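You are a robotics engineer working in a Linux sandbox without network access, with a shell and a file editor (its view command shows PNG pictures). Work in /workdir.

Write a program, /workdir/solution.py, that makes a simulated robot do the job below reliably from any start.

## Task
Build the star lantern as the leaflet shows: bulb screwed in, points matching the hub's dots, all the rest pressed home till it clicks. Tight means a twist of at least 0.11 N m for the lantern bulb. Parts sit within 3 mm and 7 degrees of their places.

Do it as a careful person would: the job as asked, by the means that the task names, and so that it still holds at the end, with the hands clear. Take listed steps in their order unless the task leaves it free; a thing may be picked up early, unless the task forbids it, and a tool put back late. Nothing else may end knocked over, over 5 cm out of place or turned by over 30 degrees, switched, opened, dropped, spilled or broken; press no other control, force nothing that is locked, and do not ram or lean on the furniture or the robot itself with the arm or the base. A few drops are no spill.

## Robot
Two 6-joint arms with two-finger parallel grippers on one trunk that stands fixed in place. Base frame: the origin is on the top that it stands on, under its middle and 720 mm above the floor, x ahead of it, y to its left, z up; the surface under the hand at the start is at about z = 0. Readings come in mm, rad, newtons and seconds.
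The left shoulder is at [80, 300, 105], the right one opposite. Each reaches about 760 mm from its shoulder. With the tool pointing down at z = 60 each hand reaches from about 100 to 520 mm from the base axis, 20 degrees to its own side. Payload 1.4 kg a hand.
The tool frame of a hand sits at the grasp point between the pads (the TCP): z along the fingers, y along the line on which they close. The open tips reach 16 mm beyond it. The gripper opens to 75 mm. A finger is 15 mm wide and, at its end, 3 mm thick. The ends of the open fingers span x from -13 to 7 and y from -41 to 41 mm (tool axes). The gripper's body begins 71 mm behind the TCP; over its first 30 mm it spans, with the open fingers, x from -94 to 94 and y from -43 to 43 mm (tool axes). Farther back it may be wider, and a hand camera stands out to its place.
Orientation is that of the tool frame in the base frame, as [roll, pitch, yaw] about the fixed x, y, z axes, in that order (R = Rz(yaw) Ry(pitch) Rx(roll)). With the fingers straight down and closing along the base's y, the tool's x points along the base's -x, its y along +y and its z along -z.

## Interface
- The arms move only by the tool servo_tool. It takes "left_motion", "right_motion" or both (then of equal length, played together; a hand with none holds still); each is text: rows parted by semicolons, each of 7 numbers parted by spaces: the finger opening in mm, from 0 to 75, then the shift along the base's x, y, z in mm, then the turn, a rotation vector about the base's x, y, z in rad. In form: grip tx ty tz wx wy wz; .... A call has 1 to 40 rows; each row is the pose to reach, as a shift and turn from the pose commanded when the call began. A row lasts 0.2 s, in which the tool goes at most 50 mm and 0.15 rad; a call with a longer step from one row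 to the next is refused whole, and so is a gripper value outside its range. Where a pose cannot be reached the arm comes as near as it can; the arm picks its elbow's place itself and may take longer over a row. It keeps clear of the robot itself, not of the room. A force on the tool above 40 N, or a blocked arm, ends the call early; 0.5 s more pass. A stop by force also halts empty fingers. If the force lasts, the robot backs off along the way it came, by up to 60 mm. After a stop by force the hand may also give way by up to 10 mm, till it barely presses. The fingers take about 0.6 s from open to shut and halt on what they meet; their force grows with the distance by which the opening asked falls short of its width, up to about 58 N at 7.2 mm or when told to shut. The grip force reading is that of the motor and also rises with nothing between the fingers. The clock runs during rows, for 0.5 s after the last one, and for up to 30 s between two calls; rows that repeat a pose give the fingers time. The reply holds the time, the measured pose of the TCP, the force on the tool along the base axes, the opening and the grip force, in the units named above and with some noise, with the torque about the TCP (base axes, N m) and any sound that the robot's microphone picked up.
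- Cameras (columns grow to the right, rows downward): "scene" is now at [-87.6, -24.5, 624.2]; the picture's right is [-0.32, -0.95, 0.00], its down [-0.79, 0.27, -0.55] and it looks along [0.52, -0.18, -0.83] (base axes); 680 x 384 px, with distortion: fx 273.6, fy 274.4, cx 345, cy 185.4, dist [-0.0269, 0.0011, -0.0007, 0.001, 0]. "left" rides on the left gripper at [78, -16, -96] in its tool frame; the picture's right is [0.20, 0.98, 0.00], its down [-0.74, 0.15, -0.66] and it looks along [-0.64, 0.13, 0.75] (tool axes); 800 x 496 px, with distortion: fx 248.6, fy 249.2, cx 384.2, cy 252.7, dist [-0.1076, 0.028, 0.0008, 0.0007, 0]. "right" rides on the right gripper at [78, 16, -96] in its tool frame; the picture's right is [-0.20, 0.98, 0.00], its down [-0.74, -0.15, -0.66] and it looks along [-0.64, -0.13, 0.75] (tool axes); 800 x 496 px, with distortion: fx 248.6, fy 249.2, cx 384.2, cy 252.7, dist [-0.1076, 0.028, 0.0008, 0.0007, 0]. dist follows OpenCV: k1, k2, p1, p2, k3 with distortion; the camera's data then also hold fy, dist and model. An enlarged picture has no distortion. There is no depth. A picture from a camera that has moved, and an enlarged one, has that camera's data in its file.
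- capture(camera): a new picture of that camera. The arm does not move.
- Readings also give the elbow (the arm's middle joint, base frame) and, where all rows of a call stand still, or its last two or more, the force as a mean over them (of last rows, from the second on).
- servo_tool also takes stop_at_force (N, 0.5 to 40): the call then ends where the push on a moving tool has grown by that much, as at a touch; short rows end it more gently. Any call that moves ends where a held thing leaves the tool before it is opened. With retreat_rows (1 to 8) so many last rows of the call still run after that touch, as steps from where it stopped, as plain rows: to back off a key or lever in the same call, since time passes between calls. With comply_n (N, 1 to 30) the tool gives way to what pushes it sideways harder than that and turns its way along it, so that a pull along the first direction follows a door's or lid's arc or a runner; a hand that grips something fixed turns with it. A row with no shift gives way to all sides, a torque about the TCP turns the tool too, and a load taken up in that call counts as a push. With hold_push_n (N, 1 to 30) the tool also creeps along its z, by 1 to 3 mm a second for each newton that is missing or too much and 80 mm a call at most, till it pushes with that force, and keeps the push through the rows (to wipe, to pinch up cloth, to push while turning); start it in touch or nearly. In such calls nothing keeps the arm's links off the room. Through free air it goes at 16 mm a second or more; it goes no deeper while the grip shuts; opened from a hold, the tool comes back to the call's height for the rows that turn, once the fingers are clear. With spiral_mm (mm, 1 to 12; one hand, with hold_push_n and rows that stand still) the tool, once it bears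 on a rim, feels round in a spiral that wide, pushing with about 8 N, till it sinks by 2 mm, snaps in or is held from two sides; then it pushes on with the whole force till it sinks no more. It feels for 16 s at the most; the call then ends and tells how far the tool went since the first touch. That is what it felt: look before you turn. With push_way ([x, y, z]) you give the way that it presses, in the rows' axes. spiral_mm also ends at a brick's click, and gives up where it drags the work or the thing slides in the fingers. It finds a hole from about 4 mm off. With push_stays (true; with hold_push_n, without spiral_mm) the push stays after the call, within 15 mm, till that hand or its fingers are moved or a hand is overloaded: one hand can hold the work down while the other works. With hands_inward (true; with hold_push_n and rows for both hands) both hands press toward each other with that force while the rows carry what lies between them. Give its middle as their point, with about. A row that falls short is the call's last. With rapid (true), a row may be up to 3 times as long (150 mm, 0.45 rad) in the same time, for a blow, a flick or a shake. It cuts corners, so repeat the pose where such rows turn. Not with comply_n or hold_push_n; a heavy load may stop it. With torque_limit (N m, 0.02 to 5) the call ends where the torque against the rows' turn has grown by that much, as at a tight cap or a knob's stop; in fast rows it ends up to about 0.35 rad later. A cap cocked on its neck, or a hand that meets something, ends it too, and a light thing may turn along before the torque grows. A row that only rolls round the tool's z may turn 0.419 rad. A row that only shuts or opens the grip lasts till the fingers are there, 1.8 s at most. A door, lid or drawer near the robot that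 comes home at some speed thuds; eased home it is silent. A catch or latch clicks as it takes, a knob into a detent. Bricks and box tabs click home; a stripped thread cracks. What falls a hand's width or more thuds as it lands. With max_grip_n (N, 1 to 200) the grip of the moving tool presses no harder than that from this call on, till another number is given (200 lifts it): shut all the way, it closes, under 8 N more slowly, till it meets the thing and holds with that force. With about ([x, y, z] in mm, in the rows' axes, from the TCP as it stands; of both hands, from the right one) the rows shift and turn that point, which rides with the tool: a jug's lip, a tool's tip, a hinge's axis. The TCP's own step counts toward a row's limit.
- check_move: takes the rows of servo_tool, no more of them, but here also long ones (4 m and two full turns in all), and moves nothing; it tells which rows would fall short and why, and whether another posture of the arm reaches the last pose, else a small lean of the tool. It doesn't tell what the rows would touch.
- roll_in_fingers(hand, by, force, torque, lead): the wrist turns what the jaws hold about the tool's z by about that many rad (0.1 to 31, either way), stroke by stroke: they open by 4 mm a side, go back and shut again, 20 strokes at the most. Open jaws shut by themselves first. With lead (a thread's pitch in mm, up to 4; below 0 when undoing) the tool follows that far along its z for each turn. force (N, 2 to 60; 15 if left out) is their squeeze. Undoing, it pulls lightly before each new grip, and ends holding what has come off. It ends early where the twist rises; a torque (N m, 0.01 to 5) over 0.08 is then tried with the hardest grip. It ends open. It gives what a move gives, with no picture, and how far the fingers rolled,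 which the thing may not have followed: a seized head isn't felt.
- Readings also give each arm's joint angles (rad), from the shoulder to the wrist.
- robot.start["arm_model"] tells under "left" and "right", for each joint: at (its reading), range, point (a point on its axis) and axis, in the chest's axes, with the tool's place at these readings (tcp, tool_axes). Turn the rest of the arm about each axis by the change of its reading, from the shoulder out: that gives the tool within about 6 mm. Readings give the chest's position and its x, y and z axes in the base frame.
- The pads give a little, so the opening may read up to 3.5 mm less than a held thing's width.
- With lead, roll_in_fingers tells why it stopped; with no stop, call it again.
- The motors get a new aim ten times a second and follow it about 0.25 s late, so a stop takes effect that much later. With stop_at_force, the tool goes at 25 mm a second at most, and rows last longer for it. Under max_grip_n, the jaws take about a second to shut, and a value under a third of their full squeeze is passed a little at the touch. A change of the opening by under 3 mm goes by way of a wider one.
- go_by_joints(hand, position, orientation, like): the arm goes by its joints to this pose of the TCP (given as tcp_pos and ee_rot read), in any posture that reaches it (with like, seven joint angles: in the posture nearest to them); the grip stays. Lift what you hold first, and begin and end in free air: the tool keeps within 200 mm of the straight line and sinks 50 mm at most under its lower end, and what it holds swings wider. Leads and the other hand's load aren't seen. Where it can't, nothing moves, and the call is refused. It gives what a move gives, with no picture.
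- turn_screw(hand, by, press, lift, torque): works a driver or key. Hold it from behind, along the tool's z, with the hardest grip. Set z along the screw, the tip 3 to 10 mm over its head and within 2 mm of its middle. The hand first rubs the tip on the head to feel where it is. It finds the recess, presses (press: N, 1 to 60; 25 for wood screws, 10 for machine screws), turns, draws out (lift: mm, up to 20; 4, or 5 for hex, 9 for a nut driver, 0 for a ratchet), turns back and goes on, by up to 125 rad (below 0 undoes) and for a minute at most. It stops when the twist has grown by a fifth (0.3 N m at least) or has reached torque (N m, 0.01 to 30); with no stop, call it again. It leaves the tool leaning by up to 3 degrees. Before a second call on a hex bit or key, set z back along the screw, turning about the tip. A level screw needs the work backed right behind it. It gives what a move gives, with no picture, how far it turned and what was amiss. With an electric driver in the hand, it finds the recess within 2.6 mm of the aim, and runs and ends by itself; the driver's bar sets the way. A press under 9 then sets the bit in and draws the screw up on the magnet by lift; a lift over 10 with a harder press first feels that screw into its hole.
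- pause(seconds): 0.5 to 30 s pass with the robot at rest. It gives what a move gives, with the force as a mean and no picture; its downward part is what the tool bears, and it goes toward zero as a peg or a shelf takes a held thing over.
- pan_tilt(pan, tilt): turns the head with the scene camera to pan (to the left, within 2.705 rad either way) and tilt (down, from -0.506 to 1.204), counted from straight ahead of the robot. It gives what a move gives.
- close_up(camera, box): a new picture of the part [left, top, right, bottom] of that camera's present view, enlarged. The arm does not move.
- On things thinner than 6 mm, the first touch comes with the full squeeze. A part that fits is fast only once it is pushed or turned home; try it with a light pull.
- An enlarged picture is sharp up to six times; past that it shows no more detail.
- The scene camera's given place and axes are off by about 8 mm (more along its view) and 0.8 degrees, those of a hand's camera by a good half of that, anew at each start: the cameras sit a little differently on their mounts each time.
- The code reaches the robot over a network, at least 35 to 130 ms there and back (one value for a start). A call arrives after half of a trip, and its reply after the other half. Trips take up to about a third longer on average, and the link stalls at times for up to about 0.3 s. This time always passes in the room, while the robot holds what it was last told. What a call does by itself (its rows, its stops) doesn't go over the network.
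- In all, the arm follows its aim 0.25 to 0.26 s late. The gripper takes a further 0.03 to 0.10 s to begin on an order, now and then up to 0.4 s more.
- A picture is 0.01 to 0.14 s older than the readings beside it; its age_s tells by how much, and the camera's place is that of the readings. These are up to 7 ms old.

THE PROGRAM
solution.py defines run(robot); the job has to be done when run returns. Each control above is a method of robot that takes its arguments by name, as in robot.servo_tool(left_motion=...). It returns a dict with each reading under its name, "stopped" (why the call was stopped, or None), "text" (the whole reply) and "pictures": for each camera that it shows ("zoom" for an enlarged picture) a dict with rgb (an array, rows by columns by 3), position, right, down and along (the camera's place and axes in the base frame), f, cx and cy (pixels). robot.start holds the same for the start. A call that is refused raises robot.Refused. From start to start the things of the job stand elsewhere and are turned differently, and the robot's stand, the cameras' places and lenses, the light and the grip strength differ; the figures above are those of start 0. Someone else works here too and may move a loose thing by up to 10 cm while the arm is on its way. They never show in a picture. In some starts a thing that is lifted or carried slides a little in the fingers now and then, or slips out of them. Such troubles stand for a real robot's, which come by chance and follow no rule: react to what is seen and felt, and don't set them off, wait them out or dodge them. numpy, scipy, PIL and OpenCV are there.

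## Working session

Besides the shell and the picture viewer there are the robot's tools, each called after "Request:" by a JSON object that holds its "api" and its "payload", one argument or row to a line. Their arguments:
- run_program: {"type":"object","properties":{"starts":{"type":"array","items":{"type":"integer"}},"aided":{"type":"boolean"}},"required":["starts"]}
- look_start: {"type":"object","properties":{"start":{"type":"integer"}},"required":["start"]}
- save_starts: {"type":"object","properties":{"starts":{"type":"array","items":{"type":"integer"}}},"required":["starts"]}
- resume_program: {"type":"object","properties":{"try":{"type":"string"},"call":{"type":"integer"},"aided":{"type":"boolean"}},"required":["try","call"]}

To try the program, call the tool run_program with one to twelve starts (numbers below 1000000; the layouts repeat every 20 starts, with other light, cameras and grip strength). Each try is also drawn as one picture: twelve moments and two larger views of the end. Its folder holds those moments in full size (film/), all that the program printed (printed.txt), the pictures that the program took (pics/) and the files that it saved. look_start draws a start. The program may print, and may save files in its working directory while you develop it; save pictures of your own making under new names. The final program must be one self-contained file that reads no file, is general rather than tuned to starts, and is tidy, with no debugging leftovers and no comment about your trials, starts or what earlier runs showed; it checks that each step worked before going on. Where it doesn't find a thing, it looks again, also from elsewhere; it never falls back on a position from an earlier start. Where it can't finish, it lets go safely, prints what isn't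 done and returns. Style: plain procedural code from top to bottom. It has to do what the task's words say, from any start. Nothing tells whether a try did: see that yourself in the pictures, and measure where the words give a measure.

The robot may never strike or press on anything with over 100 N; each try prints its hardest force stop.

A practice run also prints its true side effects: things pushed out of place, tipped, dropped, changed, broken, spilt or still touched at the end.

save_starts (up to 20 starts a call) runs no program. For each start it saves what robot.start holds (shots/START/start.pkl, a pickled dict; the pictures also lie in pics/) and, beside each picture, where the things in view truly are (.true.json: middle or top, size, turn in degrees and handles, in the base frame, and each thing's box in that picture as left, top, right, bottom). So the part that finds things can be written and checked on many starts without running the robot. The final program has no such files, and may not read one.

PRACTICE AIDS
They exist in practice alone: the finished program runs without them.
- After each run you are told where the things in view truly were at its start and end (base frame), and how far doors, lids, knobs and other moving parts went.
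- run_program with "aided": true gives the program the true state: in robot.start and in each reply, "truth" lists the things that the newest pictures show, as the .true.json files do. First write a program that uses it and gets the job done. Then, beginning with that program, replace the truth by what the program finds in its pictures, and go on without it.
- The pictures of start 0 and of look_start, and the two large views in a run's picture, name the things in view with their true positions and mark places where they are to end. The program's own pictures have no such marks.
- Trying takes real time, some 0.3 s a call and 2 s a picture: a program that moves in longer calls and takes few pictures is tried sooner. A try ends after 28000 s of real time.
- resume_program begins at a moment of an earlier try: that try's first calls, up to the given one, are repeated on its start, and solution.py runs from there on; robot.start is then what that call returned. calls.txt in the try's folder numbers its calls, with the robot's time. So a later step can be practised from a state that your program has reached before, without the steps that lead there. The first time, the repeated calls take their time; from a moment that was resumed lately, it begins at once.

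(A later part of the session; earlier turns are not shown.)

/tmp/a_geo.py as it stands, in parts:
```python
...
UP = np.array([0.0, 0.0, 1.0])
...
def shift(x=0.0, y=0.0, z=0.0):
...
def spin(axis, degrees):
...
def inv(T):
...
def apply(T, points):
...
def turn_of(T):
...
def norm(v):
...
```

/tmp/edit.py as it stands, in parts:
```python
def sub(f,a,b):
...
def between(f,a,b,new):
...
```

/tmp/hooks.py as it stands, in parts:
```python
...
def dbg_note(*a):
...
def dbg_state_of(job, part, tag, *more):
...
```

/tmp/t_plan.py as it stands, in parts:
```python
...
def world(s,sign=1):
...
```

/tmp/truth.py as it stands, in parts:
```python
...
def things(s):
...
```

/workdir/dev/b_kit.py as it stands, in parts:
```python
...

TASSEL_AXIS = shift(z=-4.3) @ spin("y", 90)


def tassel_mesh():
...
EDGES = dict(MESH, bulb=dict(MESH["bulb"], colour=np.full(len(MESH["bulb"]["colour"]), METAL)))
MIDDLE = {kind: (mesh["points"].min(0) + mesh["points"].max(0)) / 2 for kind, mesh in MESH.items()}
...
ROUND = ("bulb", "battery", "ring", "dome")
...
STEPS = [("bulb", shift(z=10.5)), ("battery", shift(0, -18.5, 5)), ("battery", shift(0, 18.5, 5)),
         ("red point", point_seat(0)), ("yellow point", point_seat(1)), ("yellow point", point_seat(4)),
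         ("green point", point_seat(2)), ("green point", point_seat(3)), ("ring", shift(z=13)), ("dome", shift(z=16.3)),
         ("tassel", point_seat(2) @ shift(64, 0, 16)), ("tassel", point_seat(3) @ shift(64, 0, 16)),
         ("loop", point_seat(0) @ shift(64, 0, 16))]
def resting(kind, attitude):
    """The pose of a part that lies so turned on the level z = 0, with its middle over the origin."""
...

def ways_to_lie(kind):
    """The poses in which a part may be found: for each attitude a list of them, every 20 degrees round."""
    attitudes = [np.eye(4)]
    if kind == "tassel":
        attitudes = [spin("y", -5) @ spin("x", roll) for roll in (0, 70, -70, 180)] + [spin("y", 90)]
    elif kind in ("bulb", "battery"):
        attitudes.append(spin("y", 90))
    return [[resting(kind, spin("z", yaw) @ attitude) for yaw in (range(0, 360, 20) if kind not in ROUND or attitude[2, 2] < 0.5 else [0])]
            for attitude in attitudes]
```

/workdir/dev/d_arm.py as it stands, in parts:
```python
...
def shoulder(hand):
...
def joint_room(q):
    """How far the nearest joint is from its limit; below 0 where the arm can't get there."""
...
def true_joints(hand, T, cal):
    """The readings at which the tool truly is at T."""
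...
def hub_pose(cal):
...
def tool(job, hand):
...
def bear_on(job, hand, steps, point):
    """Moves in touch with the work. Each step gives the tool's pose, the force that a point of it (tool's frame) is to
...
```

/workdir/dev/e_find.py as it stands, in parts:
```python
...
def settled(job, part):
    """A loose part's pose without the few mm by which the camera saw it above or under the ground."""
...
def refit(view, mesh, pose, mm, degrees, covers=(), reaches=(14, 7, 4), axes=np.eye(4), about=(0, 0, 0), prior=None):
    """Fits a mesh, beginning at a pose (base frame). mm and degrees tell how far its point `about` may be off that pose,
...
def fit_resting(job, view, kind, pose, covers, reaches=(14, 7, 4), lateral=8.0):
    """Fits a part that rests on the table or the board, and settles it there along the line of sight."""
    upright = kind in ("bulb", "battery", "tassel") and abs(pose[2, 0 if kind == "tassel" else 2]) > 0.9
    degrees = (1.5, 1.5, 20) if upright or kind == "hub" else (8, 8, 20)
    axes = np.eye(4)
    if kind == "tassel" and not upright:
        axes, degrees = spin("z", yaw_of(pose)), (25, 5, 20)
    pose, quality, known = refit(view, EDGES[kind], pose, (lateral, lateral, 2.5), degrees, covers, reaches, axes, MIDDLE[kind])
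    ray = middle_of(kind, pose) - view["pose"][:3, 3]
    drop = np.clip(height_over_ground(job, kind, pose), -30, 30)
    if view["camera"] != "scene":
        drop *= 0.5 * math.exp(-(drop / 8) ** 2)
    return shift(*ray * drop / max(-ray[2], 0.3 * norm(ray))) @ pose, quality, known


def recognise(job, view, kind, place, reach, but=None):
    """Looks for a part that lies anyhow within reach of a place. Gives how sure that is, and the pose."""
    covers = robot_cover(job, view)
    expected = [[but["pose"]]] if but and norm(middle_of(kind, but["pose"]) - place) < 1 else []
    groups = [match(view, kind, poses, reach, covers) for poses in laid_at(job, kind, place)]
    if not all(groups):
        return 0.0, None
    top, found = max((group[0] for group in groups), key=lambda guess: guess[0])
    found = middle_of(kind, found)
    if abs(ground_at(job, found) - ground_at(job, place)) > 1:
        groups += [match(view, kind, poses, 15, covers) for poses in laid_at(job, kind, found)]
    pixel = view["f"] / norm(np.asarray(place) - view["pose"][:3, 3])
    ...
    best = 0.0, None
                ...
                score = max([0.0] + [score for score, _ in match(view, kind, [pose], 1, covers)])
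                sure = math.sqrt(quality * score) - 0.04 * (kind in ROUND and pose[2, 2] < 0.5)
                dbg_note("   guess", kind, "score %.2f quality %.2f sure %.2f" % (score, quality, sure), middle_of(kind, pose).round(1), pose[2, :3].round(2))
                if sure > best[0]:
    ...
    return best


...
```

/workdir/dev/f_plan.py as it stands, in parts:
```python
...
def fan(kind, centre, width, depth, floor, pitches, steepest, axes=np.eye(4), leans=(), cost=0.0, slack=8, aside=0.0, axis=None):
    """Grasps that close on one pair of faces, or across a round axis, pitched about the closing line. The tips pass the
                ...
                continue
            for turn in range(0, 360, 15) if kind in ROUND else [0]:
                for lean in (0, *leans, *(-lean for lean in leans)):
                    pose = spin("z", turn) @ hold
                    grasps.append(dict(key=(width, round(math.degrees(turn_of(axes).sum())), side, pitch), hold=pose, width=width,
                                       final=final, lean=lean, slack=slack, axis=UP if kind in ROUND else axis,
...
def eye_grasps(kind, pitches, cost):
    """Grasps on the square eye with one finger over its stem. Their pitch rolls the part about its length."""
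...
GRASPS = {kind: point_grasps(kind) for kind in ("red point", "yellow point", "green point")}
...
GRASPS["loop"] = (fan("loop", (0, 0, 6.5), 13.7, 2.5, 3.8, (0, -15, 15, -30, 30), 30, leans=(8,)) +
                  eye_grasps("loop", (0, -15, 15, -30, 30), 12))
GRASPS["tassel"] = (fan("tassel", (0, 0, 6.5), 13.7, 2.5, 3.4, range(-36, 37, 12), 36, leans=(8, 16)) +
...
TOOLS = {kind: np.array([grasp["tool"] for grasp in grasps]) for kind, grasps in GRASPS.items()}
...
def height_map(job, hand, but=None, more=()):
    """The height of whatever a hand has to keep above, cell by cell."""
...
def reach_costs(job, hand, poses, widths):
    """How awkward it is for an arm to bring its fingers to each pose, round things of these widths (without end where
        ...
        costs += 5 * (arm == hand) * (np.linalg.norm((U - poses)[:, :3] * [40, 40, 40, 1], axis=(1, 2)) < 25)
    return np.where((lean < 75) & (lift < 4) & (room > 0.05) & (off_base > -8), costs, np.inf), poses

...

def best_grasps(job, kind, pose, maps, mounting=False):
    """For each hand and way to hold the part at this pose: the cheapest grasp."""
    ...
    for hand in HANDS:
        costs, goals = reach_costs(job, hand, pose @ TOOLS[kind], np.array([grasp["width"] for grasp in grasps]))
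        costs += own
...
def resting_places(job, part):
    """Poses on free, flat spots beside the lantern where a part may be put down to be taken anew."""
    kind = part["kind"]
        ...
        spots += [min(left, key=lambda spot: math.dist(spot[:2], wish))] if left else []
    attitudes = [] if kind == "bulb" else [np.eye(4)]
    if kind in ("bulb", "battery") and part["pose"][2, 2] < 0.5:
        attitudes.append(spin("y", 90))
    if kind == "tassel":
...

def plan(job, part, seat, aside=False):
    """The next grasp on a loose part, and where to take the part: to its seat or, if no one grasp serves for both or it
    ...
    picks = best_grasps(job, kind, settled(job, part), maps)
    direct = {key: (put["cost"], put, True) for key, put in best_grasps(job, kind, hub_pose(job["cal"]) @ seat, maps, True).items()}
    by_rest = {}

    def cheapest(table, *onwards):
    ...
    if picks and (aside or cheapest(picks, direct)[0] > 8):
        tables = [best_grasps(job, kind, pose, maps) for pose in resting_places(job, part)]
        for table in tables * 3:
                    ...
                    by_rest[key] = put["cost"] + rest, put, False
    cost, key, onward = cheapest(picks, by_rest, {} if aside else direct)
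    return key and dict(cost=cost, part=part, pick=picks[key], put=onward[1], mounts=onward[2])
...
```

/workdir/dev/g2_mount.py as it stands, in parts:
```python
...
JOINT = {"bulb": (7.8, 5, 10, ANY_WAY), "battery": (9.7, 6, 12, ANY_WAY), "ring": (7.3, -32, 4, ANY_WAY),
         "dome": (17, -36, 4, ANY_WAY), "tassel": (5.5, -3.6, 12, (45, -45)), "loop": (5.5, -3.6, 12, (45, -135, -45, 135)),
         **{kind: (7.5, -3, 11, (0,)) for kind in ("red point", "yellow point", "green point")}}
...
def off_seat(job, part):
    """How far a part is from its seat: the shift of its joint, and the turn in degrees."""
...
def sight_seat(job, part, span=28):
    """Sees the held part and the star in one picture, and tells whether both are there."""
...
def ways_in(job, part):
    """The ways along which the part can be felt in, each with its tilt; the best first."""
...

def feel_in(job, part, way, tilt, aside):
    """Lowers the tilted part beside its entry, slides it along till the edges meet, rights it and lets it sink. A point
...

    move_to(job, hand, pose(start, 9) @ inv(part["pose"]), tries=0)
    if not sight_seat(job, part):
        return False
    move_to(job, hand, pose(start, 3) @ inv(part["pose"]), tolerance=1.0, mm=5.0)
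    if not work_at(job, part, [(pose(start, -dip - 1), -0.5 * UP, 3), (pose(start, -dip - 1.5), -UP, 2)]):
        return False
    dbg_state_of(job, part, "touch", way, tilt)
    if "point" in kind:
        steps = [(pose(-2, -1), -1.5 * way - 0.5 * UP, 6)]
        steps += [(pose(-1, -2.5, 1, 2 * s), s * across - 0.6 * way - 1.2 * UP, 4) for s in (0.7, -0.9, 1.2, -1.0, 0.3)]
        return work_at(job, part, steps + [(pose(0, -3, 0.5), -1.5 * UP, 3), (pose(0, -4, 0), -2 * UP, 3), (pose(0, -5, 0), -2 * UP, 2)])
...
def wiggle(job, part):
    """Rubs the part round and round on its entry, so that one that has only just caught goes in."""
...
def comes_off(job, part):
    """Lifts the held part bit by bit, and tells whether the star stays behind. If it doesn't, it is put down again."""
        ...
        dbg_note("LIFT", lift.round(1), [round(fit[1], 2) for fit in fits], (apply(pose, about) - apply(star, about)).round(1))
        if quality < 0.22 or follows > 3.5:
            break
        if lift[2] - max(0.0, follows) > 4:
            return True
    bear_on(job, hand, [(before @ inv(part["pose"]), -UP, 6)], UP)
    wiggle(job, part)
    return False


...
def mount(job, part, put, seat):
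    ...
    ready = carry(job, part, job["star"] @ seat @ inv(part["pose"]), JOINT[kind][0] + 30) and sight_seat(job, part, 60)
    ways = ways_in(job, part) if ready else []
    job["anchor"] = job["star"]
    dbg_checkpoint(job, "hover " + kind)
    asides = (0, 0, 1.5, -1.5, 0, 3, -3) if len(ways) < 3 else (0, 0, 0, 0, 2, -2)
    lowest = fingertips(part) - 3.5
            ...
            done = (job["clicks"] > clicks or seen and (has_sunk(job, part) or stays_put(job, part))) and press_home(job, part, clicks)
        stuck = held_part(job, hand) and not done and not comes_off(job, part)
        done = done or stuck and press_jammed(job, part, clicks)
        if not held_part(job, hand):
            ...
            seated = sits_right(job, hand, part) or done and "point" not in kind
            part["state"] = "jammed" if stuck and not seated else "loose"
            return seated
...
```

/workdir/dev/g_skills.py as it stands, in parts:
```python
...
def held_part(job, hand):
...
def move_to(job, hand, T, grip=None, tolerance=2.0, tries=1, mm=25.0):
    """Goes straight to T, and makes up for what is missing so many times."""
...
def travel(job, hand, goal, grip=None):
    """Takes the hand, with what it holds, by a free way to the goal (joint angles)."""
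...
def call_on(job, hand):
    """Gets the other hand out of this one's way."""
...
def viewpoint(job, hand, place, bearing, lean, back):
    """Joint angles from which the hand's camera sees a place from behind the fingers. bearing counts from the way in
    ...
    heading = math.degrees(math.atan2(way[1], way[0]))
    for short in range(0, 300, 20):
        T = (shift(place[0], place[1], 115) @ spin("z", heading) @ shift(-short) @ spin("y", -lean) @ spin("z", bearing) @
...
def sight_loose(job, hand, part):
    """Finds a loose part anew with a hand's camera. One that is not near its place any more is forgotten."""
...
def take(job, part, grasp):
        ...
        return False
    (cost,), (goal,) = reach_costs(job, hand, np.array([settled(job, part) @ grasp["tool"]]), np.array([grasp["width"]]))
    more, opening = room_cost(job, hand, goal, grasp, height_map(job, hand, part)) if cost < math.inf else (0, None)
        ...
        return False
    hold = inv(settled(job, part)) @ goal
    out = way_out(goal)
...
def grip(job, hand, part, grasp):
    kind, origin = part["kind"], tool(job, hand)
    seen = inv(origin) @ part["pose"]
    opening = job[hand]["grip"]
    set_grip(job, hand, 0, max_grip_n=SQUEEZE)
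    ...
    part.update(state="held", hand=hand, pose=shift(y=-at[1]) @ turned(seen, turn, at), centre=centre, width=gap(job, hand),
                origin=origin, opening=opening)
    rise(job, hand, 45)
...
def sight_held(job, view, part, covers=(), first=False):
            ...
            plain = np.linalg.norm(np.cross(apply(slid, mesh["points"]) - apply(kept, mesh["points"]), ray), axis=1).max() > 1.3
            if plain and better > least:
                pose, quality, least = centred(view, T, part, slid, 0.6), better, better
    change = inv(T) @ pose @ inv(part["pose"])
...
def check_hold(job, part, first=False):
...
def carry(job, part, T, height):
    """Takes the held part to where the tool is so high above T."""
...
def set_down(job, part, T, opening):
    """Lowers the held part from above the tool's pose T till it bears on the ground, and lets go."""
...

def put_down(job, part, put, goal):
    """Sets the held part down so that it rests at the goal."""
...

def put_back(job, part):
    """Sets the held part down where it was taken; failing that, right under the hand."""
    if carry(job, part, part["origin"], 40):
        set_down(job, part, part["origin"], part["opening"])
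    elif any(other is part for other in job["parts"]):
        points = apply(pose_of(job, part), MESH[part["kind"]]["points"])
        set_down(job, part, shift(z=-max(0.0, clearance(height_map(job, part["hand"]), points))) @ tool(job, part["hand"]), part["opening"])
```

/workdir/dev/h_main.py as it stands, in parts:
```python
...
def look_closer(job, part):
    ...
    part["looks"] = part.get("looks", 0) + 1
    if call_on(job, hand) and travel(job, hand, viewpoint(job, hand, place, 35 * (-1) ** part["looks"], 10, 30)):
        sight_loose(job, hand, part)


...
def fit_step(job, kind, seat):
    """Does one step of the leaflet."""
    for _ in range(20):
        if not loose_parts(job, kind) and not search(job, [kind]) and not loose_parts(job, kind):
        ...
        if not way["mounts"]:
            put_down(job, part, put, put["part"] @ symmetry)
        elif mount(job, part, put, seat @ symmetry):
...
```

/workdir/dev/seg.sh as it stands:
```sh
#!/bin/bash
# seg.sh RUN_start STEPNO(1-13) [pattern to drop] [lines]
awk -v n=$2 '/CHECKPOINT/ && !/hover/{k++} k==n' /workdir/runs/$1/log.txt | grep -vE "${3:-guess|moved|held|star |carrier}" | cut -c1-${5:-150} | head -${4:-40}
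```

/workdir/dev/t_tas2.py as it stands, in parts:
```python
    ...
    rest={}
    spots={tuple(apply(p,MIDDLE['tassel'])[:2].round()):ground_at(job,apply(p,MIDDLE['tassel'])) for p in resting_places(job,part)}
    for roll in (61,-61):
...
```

```bash
cd /workdir/dev; ./r <<'EOF'
from edit import *
# --- kit
sub('b_kit.py','''TASSEL_AXIS = shift(z=-4.3) @ spin("y", 90)
''','''TASSEL_AXIS = shift(z=-4.3) @ spin("y", 90)
TASSEL_ROLL = 62.0  # at which a lying tassel comes to rest on a corner of its eye
''')
sub('b_kit.py','''def ways_to_lie(kind):''','''def rolled(roll):
    """The attitude of a lying tassel."""
    return spin("y", -5) @ spin("x", roll)


def roll_of(pose):
    return math.degrees(math.atan2(pose[2, 1], pose[2, 2]))


def ways_to_lie(kind):''')
sub('b_kit.py','''        attitudes = [spin("y", -5) @ spin("x", roll) for roll in (0, 70, -70, 180)] + [spin("y", 90)]
''','''        attitudes = [rolled(roll) for roll in (0, TASSEL_ROLL, -TASSEL_ROLL, 180)] + [spin("y", 90)]
    elif kind == "loop":
        attitudes += [spin("x", 180), spin("y", -90)]
''')
# --- find
sub('e_find.py','''    pose, quality, known = refit(view, EDGES[kind], pose, (lateral, lateral, 2.5), degrees, covers, reaches, axes, MIDDLE[kind])
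''','''    pose, quality, known = refit(view, EDGES[kind], pose, (lateral, lateral, 2.5), degrees, covers, reaches, axes, MIDDLE[kind])
    excess = roll_of(pose) - math.copysign(TASSEL_ROLL, roll_of(pose))
    if kind == "tassel" and not upright and abs(excess) < 9:
        pose = pose @ TASSEL_AXIS @ spin("z", -0.7 * excess) @ inv(TASSEL_AXIS)
''')
sub('e_find.py','''- 0.04 * (kind in ROUND and pose[2, 2] < 0.5)''','''- 0.04 * (kind != "tassel" and pose[2, 2] < 0.5)''')
# --- plan
sub('f_plan.py','''            for turn in range(0, 360, 15) if kind in ROUND else [0]:
                for lean in (0, *leans, *(-lean for lean in leans)):
                    pose = spin("z", turn) @ hold
''','''            for pose in [spin("z", turn) @ hold for turn in (range(0, 360, 15) if kind in ROUND else [0])]:
                for lean in (0, *leans, *(-lean for lean in leans)):
''')
sub('f_plan.py','''                  eye_grasps("loop", (0, -15, 15, -30, 30), 12))''','''                  fan("loop", (0, 0, 5), 13.7, 2.5, 0, range(45, 316, 15), -1) + eye_grasps("loop", (0, -15, 15, -30, 30), 12))''')
sub('f_plan.py','''(lift < 4) &''','''(lift < np.where(widths > 20, 5.5, 4)) &''')
between('f_plan.py','def best_grasps(','        costs, goals = reach_costs(job, hand, pose @ TOOLS','''def best_grasps(job, kind, pose, maps, usable=None):
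    """For each hand that has a height map and each way to hold the part at this pose: the cheapest usable grasp."""
    table = {}
    grasps = GRASPS[kind]
    own = np.array([grasp["cost"] if usable is None or usable(grasp) else math.inf for grasp in grasps])
    for hand in maps:
''')
sub('f_plan.py','''    """Poses on free, flat spots beside the lantern where a part may be put down to be taken anew."""''',
'''    """Poses on free, flat spots beside the lantern in which a part may be taken anew, each with the poses in which it
    may be put down to come to rest so."""''')
between('f_plan.py','    attitudes = [] if kind == "bulb"','def plan(job','''    attitudes = [] if kind == "bulb" else [[np.eye(4)]]
    if kind in ("bulb", "battery", "loop") and part["pose"][2, 2] < 0.5:
        attitudes.append([spin("y", -90 if kind == "loop" else 90)])
    if kind == "tassel":
        rolls = (TASSEL_ROLL, 22, 115) if abs(roll_of(part["pose"])) > 115 else (TASSEL_ROLL, 22)
        attitudes = [[rolled(s * roll) for roll in rolls] for s in (-1, 1)]
    places = [[shift(*spot) @ spin("z", yaw) @ resting(kind, attitude) for attitude in group] for spot in spots for group in attitudes
              for yaw in ([0] if kind in ROUND and group[0][2, 2] > 0.5 else range(0, 360, 30))]
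    return [poses for poses in places if norm((poses[0] - part["pose"])[:3, 3]) > 30 or norm(turn_of(poses[0] @ inv(part["pose"]))) > 0.45]


''')
sub('f_plan.py','''    direct = {key: (put["cost"], put, True) for key, put in best_grasps(job, kind, hub_pose(job["cal"]) @ seat, maps, True).items()}
''','''    puts = best_grasps(job, kind, hub_pose(job["cal"]) @ seat, maps, lambda grasp: grasp["final"] and not grasp["lean"])
    direct = {key: (put["cost"], put, True) for key, put in puts.items()}
''')
between('f_plan.py','        tables = [best_grasps(job, kind, pose, maps) for pose in resting_places','    cost, key, onward = cheapest(picks, by_rest','''        places = [[best_grasps(job, kind, pose, maps) for pose in poses] for poses in resting_places(job, part)]
        for tables in places * 3:
            rest = min(cheapest(tables[0], direct, by_rest)[0], 100 if aside else math.inf) + 5
            for key, put in (entry for table in tables for entry in table.items()):
                if not put["lean"] and put["cost"] + rest < by_rest.get(key, [math.inf])[0]:
                    by_rest[key] = put["cost"] + rest, put, False
''')
# --- skills
sub('g_skills.py','for short in range(0, 300, 20):','for short in (*range(0, 300, 20), *range(-20, -120, -20)):')
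between('g_skills.py','    (cost,), (goal,) = reach_costs(job, hand, np.array([settled(job, part) @ grasp["tool"]])','    hold = inv(settled(job, part)) @ goal','''    anew = best_grasps(job, kind, settled(job, part), {hand: height_map(job, hand, part)},
                       lambda other: other["hold"] is grasp["hold"]).get((hand, grasp["key"]))
    dbg_note("seen from above", kind, anew and ((anew["goal"] - grasp["goal"])[:3, 3].round(1), np.degrees(turn_of(anew["goal"] @ inv(grasp["goal"]))).round(1), anew["lean"], round(anew["cost"], 1), round(grasp["cost"], 1)))
    if (not anew or anew["cost"] > grasp["cost"] + 6 or norm(turn_of(anew["goal"] @ inv(grasp["goal"]))) > 0.35 or
            norm((anew["goal"] - grasp["goal"])[:3, 3]) > 25):
        job["failures"].append((hand, grasp["goal"]))
        return False
    goal, opening = anew["goal"], anew["opening"]
''')
sub('g_skills.py','''    kind, origin = part["kind"], tool(job, hand)
    seen = inv(origin) @ part["pose"]
''','''    kind, origin = part["kind"], (part["pose"], tool(job, hand))
    seen = inv(tool(job, hand)) @ part["pose"]
''')
sub('g_skills.py','''                origin=origin, opening=opening)''','''                gripped_at=at * [1, 0, 1], origin=origin, opening=opening)''')
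sub('g_skills.py','''            if plain and better > least:
''','''            across, _, outward = apply(inv(T) @ slid, part["centre"]) - part["gripped_at"]
            if plain and better > least and abs(across) < 8.5 and -7.5 < outward < 14:
''')
between('g_skills.py','def put_down(job','def put_back(job','''def put_down(job, part, goal, planned, opening):
    """Sets the held part down so that it rests at the goal, or with the tool as planned where the arm can't do that."""
    def aim():
        T = goal @ inv(part["pose"])
        return T if joint_room(true_joints(part["hand"], T, job["cal"])) > 0.03 else planned

    if carry(job, part, aim(), 40) and check_hold(job, part):
        set_down(job, part, aim(), opening)


''')
sub('g_skills.py','''    if carry(job, part, part["origin"], 40):
        set_down(job, part, part["origin"], part["opening"])
    elif any(other is part for other in job["parts"]):
''','''    put_down(job, part, *part["origin"], part["opening"])
    if held_part(job, part["hand"]):
''')
# --- mount
sub('g2_mount.py','''    move_to(job, hand, pose(start, 9) @ inv(part["pose"]), tries=0)
    if not sight_seat(job, part):
        return False
''','''    if not move_to(job, hand, pose(start, 9) @ inv(part["pose"]), tries=0) or not sight_seat(job, part):
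        return False
''')
sub('g2_mount.py','''    dbg_state_of(job, part, "touch", way, tilt)
''','''    dbg_state_of(job, part, "touch", way, tilt)
    if is_clear(job, part):
        return False
''')
sub('g2_mount.py','''def feel_in(job''','''def is_clear(job, part):
    """Whether the held part is plainly above or beside its seat."""
    off, _ = off_seat(job, part)
    return off[2] > JOINT[part["kind"]][0] + 10 or norm(off[:2]) > 12


def feel_in(job''')
sub('g2_mount.py','''        if quality < 0.22 or follows > 3.5:
            break
        if lift[2] - max(0.0, follows) > 4:
            return True
    bear_on(job, hand, [(before @ inv(part["pose"]), -UP, 6)], UP)
    wiggle(job, part)
    return False
''','''        if quality < 0.22 or follows > 3.5:
            bear_on(job, hand, [(before @ inv(part["pose"]), -UP, 6)], UP)
            wiggle(job, part)
            return False
        if lift[2] - max(0.0, follows) > 4:
            break
    return True
''')
sub('g2_mount.py','''    ways = ways_in(job, part) if ready else []
''','''    ways = ways_in(job, part) if ready else []
    if norm(turn_of(job["star"] @ seat @ inv(put["goal"] @ part["pose"]))) > 0.2 and "point" in kind:
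        ways = [(way, tilt) for way, tilt in ways if tilt == JOINT[kind][2]]
''')
sub('g2_mount.py','''        stuck = held_part(job, hand) and not done and not comes_off(job, part)
''','''        stuck = held_part(job, hand) and not done and not is_clear(job, part) and not comes_off(job, part)
''')
sub('g2_mount.py','''"jammed" if stuck and not seated else "loose"''','''"jammed" if stuck and not seated and "point" not in kind else "loose"''')
# --- main
sub('h_main.py','for _ in range(20):','for _ in range(30):')
sub('h_main.py','''put_down(job, part, put, put["part"] @ symmetry)''','''put_down(job, part, put["part"] @ symmetry, put["goal"], put["opening"])''')
sub('h_main.py','''    if call_on(job, hand) and travel(job, hand, viewpoint(job, hand, place, 35 * (-1) ** part["looks"], 10, 30)):
        sight_loose(job, hand, part)
''','''    bearing = 35 if math.dist(place[:2], shoulder(hand)[:2]) > 170 else 85
    if call_on(job, hand) and travel(job, hand, viewpoint(job, hand, place, bearing * (-1) ** part["looks"], 10, 30)):
        sight_loose(job, hand, part)
''')
EOF
cat edit.py; grep -n "def plan(" -A32 f_plan.py | head -5; sed -i 's/for p in resting_places(job,part)}/for p,*_ in resting_places(job,part)}/' t_tas2.py
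cat > t_x.py <<'EOF'
import builtins; builtins.dbg_note=lambda *a:None
from t_plan import *
np.set_printoptions(suppress=True,linewidth=200,precision=2)
def chain(job,part,seat):
    for i in range(5):
        t=time.time(); pl=plan(job,part,seat)
        if not pl: print('   NONE'); return
        print('   ',pl['pick']['hand'],pl['pick']['key'],pl['pick']['lean'],'%.1f pick %.1f put %.1f'%(pl['cost'],pl['pick']['cost'],pl['put']['cost']),pl['mounts'],pl['put']['part'][:3,3].round(),pl['put']['part'][2,:3],'%.1fs'%(time.time()-t))
        if pl['mounts']: return
        p=pl['put']['part']
        if part['kind']=='tassel':
            r=roll_of(p); p=p@TASSEL_AXIS@spin('z',math.copysign(62,r)-r)@inv(TASSEL_AXIS)
        part['pose']=p
for s,n,kind,pose in [(8,11,'tassel',shift(177,-346,9)@spin('z',y)@resting('tassel',rolled(-62))) for y in (0,120,240)]+[(11,11,'tassel',shift(300,100,9)@resting('tassel',rolled(180))),(11,11,'tassel',shift(300,100,9)@resting('tassel',spin('y',90)))]+[(14,12,'loop',shift(300,-100,9)@spin('z',y)@resting('loop',spin('x',180))) for y in (0,90)]+[(0,12,'loop',shift(300,100,9)@resting('loop',spin('y',-90)))]:
    job=world(s)
    job['parts']=[dict(kind=k,pose=seat,seat=seat,state='mounted') for k,seat in STEPS[:n]]
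    part=dict(kind=kind,pose=pose,state='loose'); job['parts'].append(part)
    print(s,kind,pose[2,:3]); chain(job,part,STEPS[n][1])
EOF
python3 t_x.py
```

```text
def sub(f,a,b):
    t=open(f).read(); assert t.count(a)==1,(f,a,t.count(a)); open(f,'w').write(t.replace(a,b))
def between(f,a,b,new):
    t=open(f).read(); i=t.index(a); j=t.index(b,i) if b else len(t); open(f,'w').write(t[:i]+new+t[j:])
230:def plan(job, part, seat, aside=False):
231-    """The next grasp on a loose part, and where to take the part: to its seat or, if no one grasp serves for both or it
232-    is only to be put aside, to a resting place on the way. None if there is no way."""
233-    kind = part["kind"]
234-    maps = {hand: height_map(job, hand, part) for hand in HANDS}
8 tassel [ 0.09 -0.88  0.47]
    right (22.4, 60, 0, 25) 0 30.9 pick 1.3 put 5.3 False [ 281. -477.   18.] [ 0.09 -0.88  0.47] 6.8s
    right (13.7, 90, 0, -27) 0 19.4 pick 6.6 put 12.8 True [ 190. -267.   25.] [0. 0. 1.] 6.9s
8 tassel [ 0.09 -0.88  0.47]
    right (22.4, 75, 180, 0) 0 27.3 pick 2.0 put 0.7 False [207.  24.  18.] [ 0.09 -0.88  0.47] 6.8s
    right (13.7, 90, 0, -27) 0 19.6 pick 6.8 put 12.8 True [ 190. -267.   25.] [0. 0. 1.] 6.8s
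8 tassel [ 0.09 -0.88  0.47]
    right (13.7, 90, 0, -27) 0 21.7 pick 8.9 put 12.8 True [ 190. -267.   25.] [0. 0. 1.] 6.7s
11 tassel [ 0.09  0.   -1.  ]
    left (22.4, 150, 0, 0) 0 21.9 pick 2.0 put 4.1 False [357.  72.  20.] [ 0.09 -0.9  -0.42] 9.5s
    right (13.7, 0, 180, -12) 8 10.6 pick 10.0 put 0.6 True [ 290. -167.   25.] [0. 0. 1.] 6.8s
11 tassel [-1.  0.  0.]
   NONE
14 loop [ 0.  0. -1.]
   NONE
14 loop [ 0.  0. -1.]
   NONE
0 loop [1. 0. 0.]
   NONE
```

```bash
cd /workdir/dev; ./r <<'EOF'
from edit import *
sub('b_kit.py','''    elif kind == "loop":
        attitudes += [spin("x", 180), spin("y", -90)]
''','')
sub('e_find.py','''(kind != "tassel" and pose[2, 2] < 0.5)''','''(kind in ROUND and pose[2, 2] < 0.5)''')
sub('f_plan.py','''fan("loop", (0, 0, 5), 13.7, 2.5, 0, range(45, 316, 15), -1) + eye''','eye')
sub('f_plan.py','''    if kind in ("bulb", "battery", "loop") and part["pose"][2, 2] < 0.5:
        attitudes.append([spin("y", -90 if kind == "loop" else 90)])''','''    if kind in ("bulb", "battery") and part["pose"][2, 2] < 0.5:
        attitudes.append([spin("y", 90)])''')
from truth import things
for s in range(20): print(s,[(round(t['tilt'])) for t in things(s) if 'tassel' in t['name']],end='; ')
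EOF
(python3 t_plan.py 0 1 2 3 4 5 6 7 8 9 > /tmp/a1 &  python3 t_plan.py 10 11 12 13 14 15 16 17 18 19 > /tmp/a2; wait); echo; cat /tmp/a1 /tmp/a2 2>&1 | cut -c1-260
```

```text
0 [11, 81]; 1 [66, 81]; 2 [63, 66]; 3 [63, 81]; 4 [11, 11]; 5 [63, 11]; 6 [63, 5]; 7 [63, 63]; 8 [11, 63]; 9 [5, 11]; 10 [16, 63]; 11 [178, 63]; 12 [81, 63]; 13 [11, 63]; 14 [79, 11]; 15 [7, 28]; 16 [28, 19]; 17 [11, 63]; 18 [81, 11]; 19 [11, 11]; 
0 [ 383. -100.] bul:r1 bat:r4 bat:r0 red:l17* yel:l3 yel:l7* gre:l3 gre:l8* rin:r0 dom:r1 tas:r1(0,180,0) tas:r17*(-75,180,0) loo:r1 19s
1 [ 383. -200.] bul:r0 bat:r4 bat:r6 red:r5* yel:r7 ASIDE:rin:r5* yel:l11* gre:r2 ASIDE:tas:r19* gre:l10* rin:r0 dom:r3 tas:r11(0,0,0) tas:r16*(-60,0,0) loo:r1 33s
2 [333. 150.] bul:l0 bat:l0 bat:l3 red:l5* yel:l3 yel:l5 gre:l2 gre:l2 rin:l3 dom:r4 tas:l11(0,180,-12) tas:r21*(-75,0,25) loo:l4 21s
3 [ 383. -200.] bul:r0 bat:r0 bat:? red:r7 yel:r2 yel:r2 gre:r2 gre:l8* rin:r0 dom:r1 tas:r16*(-60,180,0) tas:r19*(-75,0,0) loo:r1 22s
4 [333. -50.] bul:r0 bat:r5 bat:r0 red:l11* yel:l3 ASIDE:rin:r5* yel:l7 gre:l2 gre:l5 rin:r0 dom:r1 tas:r1(0,180,0) tas:r13(90,0,27) loo:r4 16s
5 [ 383. -200.] bul:r0 bat:r0 bat:r0 red:l10* yel:r2 yel:r3 ASIDE:tas:r16* gre:l6* gre:r13* rin:r0 dom:r1 tas:r9(0,0,24) tas:r11(0,180,-12) loo:r1 34s
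6 [ 383. -200.] bul:r4 bat:r0 bat:r0 ASIDE:tas:r18* red:r10* ASIDE:gre:l6* yel:r2 yel:l20* gre:r2 gre:l8* rin:r0 dom:r1 tas:r0(0,180,0) tas:r11(0,180,-12) loo:r1 28s
7 [ 383. -100.] bul:r1 bat:r4 bat:r0 red:l8* yel:l5 yel:l8* gre:r3 gre:r5 rin:r0 dom:r1 tas:r11(0,180,-12) tas:r12(90,0,27) loo:r1 23s
8 [ 283. -200.] bul:r0 bat:r0 bat:? red:r2 yel:r1 yel:l7* gre:l6* gre:l14* rin:r0 dom:r0 tas:r1(0,180,0) tas:r22*(-75,180,0) loo:r0 16s
9 [ 383. -200.] bul:r1 bat:r0 bat:r0 red:l6* yel:r4 ASIDE:rin:r5* yel:r3 gre:r4 gre:l9* rin:r0 dom:r1 tas:r0(0,180,0) tas:r5(0,180,0) loo:r1 4s
10 [ 283. -100.] bul:r0 bat:r5 bat:r0 red:l7 yel:l4 ASIDE:dom:r5* yel:l7* ASIDE:gre:l6* gre:r2 ASIDE:rin:r5* gre:l5 rin:r0 dom:r0 tas:r1(0,180,0) tas:r17(0,180,-12) loo:r1 19s
11 [ 383. -100.] bul:r0 bat:r4 bat:r2 red:l9* yel:l3 yel:l6* gre:l3 gre:r8 rin:r0 dom:r1 ASIDE:tas:r18* tas:r11(0,180,-12) tas:r27*(150,180,0) loo:r1 36s
12 [ 383. -200.] bul:r1 bat:r0 bat:r0 red:r0 ASIDE:yel:r9* yel:r2 yel:r5 gre:r2 gre:l8* rin:r1 dom:r1 tas:r17*(-60,0,0) tas:r18*(-75,180,0) loo:r1 23s
13 [ 383. -100.] bul:r1 bat:r4 bat:? red:l8* yel:l3 yel:r3 gre:l3 gre:l8* rin:r0 dom:r1 tas:r3(0,180,-12) tas:r11(0,180,-12) loo:r1 16s
14 [333. 150.] bul:l3 bat:r5 bat:r7* red:l1 yel:l1 yel:l7* gre:l3 gre:l20 rin:l1 dom:r4 tas:l17*(-75,180,0) tas:l2(0,0,12) loo:l4 17s
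15 [ 383. -100.] bul:r0 bat:r4 bat:l5 red:l8* yel:l3 yel:r3 gre:l3 gre:NONE([571.0, 177.0, 16.0], -3.0, 12) rin:r0 dom:r1 tas:r0(0,180,0) tas:r4(0,180,-24) loo:r1 2s
16 [ 383. -100.] bul:r0 bat:r4 bat:r26* red:l11* ASIDE:yel:l9* yel:l3 yel:r1 gre:l3 gre:r4 rin:r0 dom:r1 tas:r2(0,180,-12) tas:r4(0,180,-24) loo:r1 4s
17 [ 383. -200.] bul:r0 bat:r0 bat:r0 red:l7* yel:r3 yel:l7* gre:r2 ASIDE:rin:r5* gre:r3 rin:r0 dom:r3 tas:r1(0,0,0) tas:r16*(-60,180,0) loo:r1 19s
18 [ 333. -250.] bul:r0 bat:r0 bat:r0 red:r1 yel:r1 yel:r2 gre:r2 ASIDE:tas:r21* gre:l8* rin:r0 dom:r2 tas:r1(0,180,0) tas:r11(0,180,-12) loo:r1 26s
19 [ 283. -200.] bul:r0 bat:r0 bat:r0 red:r8 yel:l4 yel:r5 gre:r2 gre:l9* rin:r0 dom:r1 tas:r1(0,0,0) tas:r18*(-15,0,0) loo:r0 12s
```

```bash
cd /workdir/dev; sed -i 's/for roll in (0, TASSEL_ROLL, -TASSEL_ROLL, 180)/for roll in (0, 70, -70, 180)/' b_kit.py; ./seg.sh 030_start108 1 "guess|moved|star |turned|twist" 50 140; ./seg.sh 030_start208 13 "guess|moved|star |carrier" 50 140
```

```text
[90 89s p56] CHECKPOINT bulb real 262
[90 89s p56] PLAN bulb right (18, 0, 0, 0) 0 0.0 True [ 287. -201.   20.] [0. 0. 1.]
[136 117s p93] NO PLAN bulb [(array([ 220., -639.,   10.]), array([-1.  ,  0.01, -0.08]))]
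[138 120s p94] PLAN dome right (17.4, 0, 0, -15) 0 6.4 False [230.   0.   9.] [0. 0. 1.]
[140 122s p95] seen from above dome [1.4 4.  0.8] [-0.1  1.3  0.2] 0.28558399256593103 0
[142 123s p96] approach 16 quality 0.93 off [ 0.2  1.5 -0.4]
[144 124s p97] approach 0 quality 0.93 off [ 0.4  1.  -0.9]
[145 126s p97] gripped dome 16.8 27.1
[147 128s p98] held dome 0.96 [-0.5  0.  -2.7] [-0.4 -0.   0. ]
[149 132s p99] held dome 0.91 [-0.  0. -0.] [-0.  0. -0.]
[156 141s p100] PLAN bulb right (18, 0, 0, 90) 0 22.1 False [327.  -0.  18.] [-1.  0.  0.]
[205 175s p137] PLAN bulb right (18, 0, 0, 70) 0 23.7 False [307. 120.  18.] [-1.  0.  0.]
[207 179s p138] seen from above bulb [ 4.1 -1.1 -0.1] [-0.1 -0.5 -0. ] 1.0781323151146143 0
[209 180s p139] approach 17 quality 0.82 off [-0.5  0.5  1. ]
[211 182s p140] approach 0 quality 0.78 off [-1.1 -1.2  0.4]
[212 184s p140] gripped bulb 16.8 27.7
[214 185s p141] held bulb 0.68 [-0.1  0.  -0.1] [-0.3  0.1 -0.5]
[216 192s p142] held bulb 0.78 [-0. -0.  0.] [-0.  0.  0.]
[222 200s p143] PLAN bulb left (18, 0, 0, 90) 0 16.6 False [282. 105.  18.] [-1.  0.  0.]
[225 208s p144] seen from above bulb [-0.1 -3.2  0.1] [ 0.   0.7 -0.1] 0.03154232367502762 0
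[228 210s p145] approach 18 quality 0.88 off [ 1.4 -0.   0.1]
[230 212s p146] approach 0 quality 0.88 off [ 1.3 -0.2  1.1]
[231 213s p146] gripped bulb 17.1 28.0
[233 214s p147] held bulb 0.87 [-1.6 -0.  -1. ] [ 0.3 -0.3 -0.4]
[234 219s p147] late [ 0.004  0.01  -0.017  0.032 -0.002 -0.005]
[236 220s p148] held bulb 0.87 [ 0. -0. -0.] [-0. -0. -0.]
[242 227s p149] PLAN bulb left (18, 0, 0, -50) 0 11.4 True [ 287. -201.   20.] [0. 0. 1.]
[245 235s p150] seen from above bulb [-2.1  0.  -0.2] [-1.3  0.7 -0.1] 3.2002452661042913 4
[247 236s p151] approach 17 quality 0.80 off [-0.5 -0.2  0.3]
[249 237s p152] approach 0 quality 0.79 off [-0.2 -0.2 -0.1]
[250 238s p152] gripped bulb 16.8 27.8
[252 240s p153] held bulb 0.73 [-0.2 -0.1  0.4] [ 0.1  0.3 -0. ]
[255 247s p154] held bulb 0.88 [ 0. -0.  0.] [ 0.  0. -0.]
[255 247s p154] CHECKPOINT hover bulb real 779
[257 248s p155] held bulb 0.74 [-0. -0.  0.] [-0. -0. -0.]
[261 252s p156] held bulb 0.67 [-0. -0.  0.] [-0. -0. -0.]
[261 252s p156]   >> bulb touch [-2.6 -0.2 -3.6] [ 7.7 -3.9  0.1] [-0.5  -0.86  0.  ] 10
[263 256s p157] held bulb 0.70 [ 0. -0.  0.] [0. 0. 0.]
[263 256s p157]   >> bulb felt in [-1.   0.1 -5. ] [ 1.9 -1.4  0. ]
[265 258s p158] held bulb 0.65 [ 0.  0. -0.] [-0.  0. -0.]
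[267 260s p159] held bulb 0.64 [-0.  0.  0.] [ 0. -0. -0.]
[267 260s p159] socket [0.6 0.9] [0.6 0.8]
[269 261s p160] held bulb 0.67 [-0. -0.  0.] [-0.  0. -0.]
[273 266s p161] RESULT bulb 0.86 0.85 [-0.1 -0.2  3.4] [-0.9  0.4  0. ]
[339 407s p162] STEP bulb True 318s
[530 723s p185] CHECKPOINT loop real 2164
[530 723s p185] PLAN loop right (13.7, 0, 0, 0) 0 0.0 True [ 399. -201.   25.] [0. 0. 1.]
[532 728s p186] seen from above loop [-2.5 -7.9 -0.1] [ 0.3  1.4 -0.9] 0.03518339714243089 0
[535 730s p187] approach 12 quality 0.72 off [-0.3 -0.4  0.7]
[537 731s p188] approach 0 quality 0.66 off [-0.3 -0.9 -0.7]
[538 733s p188] gripped loop 15.8 25.5
[540 736s p188] PLAN loop right (13.7, 0, 0, 0) 0 5.0 True [ 399. -201.   25.] [0. 0. 1.]
[542 736s p189] seen from above loop [-1.6  1.1 -0. ] [0.3 1.4 0.8] 5.029504558446382 0
[544 738s p190] approach 12 quality 0.74 off [-1.1  0.3  2. ]
[546 739s p191] approach 0 quality 0.65 off [-0.3 -0.6  0.1]
[547 741s p191] gripped loop 15.8 27.1
[549 743s p191] PLAN loop right (13.7, 0, 180, 0) 0 5.7 False [300.  -6.   9.] [0. 0. 1.]
[552 750s p192] seen from above loop [-2.1  0.3  0.4] [1.2 2.2 1.8] 0.5582600477167229 0
[554 752s p193] approach 12 quality 0.73 off [ 0.  -0.3 -0.1]
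[556 753s p194] approach 0 quality 0.75 off [-0.2  0.3 -0. ]
[557 755s p194] gripped loop 13.3 26.7
[559 756s p195] held loop 0.72 [ 0.6  0.  -0.8] [-0.3  0.4  0.4]
[561 762s p196] held loop 0.72 [ 0. -0.  0.] [0. 0. 0.]
[567 769s p197] PLAN loop right (13.7, 0, 0, 0) 0 0.0 True [ 399. -201.   25.] [0. 0. 1.]
[569 776s p197] late [-0.002  0.002 -0.028  0.02   0.006 -0.002]
[571 776s p198] seen from above loop [-0.3  1.8  0. ] [0.8 1.4 0.7] 0.02454742051052013 0
[574 779s p199] approach 12 quality 0.71 off [ 0.1 -0.3 -0.3]
[576 780s p200] approach 0 quality 0.68 off [0.8 0.3 0.7]
[577 782s p200] gripped loop 17.1 26.7
[579 784s p200] PLAN loop right (13.7, 0, 0, 0) 0 5.0 True [ 399. -201.   25.] [0. 0. 1.]
[581 785s p201] seen from above loop [ 1.3 -1.9 -0. ] [-1.  -0.1 -0.8] 5.028685643200611 0
[583 787s p202] approach 12 quality 0.71 off [-1.8 -1.   2. ]
[585 788s p203] approach 0 quality 0.67 off [-1.7  0.2 -0.3]
[586 790s p203] gripped loop 13.3 25.6
[588 792s p204] held loop 0.72 [ 0.8 -0.1 -3. ] [-0.9 -0.  -0.5]
[590 797s p205] held loop 0.75 [-0. -0.  0.] [0. 0. 0.]
[590 797s p205] CHECKPOINT hover loop real 2371
[592 799s p206] held loop 0.62 [ 0. -0.  0.] [-0.  0.  0.]
[596 802s p207] held loop 0.59 [-0. -0.  0.] [-0.  0.  0.]
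[596 802s p207]   >> loop touch [-1.7 -1.2  0.1] [ 8.5 -8.4 -0.3] [ 0.71  0.7  -0.  ] 12
[597 802s p207] TEXT None heard: snap [0.1, 0.2, -0.4] [1.9, 2.1, 5.3]
[598 807s p208] held loop 0.65 [0. 0. 0.] [ 0. -0. -0.]
[598 807s p208]   >> loop felt in [ 0.1 -0.1 -6.3] [ 0.3  0.2 -0.7]
[603 812s p209] RESULT loop 0.69 0.64 [-1.7  0.4  3.2] [ 0.6 -1.3 -0.8]
[603 812s p209] STEP loop True 89s
[604 815s p209] END real 2424
```

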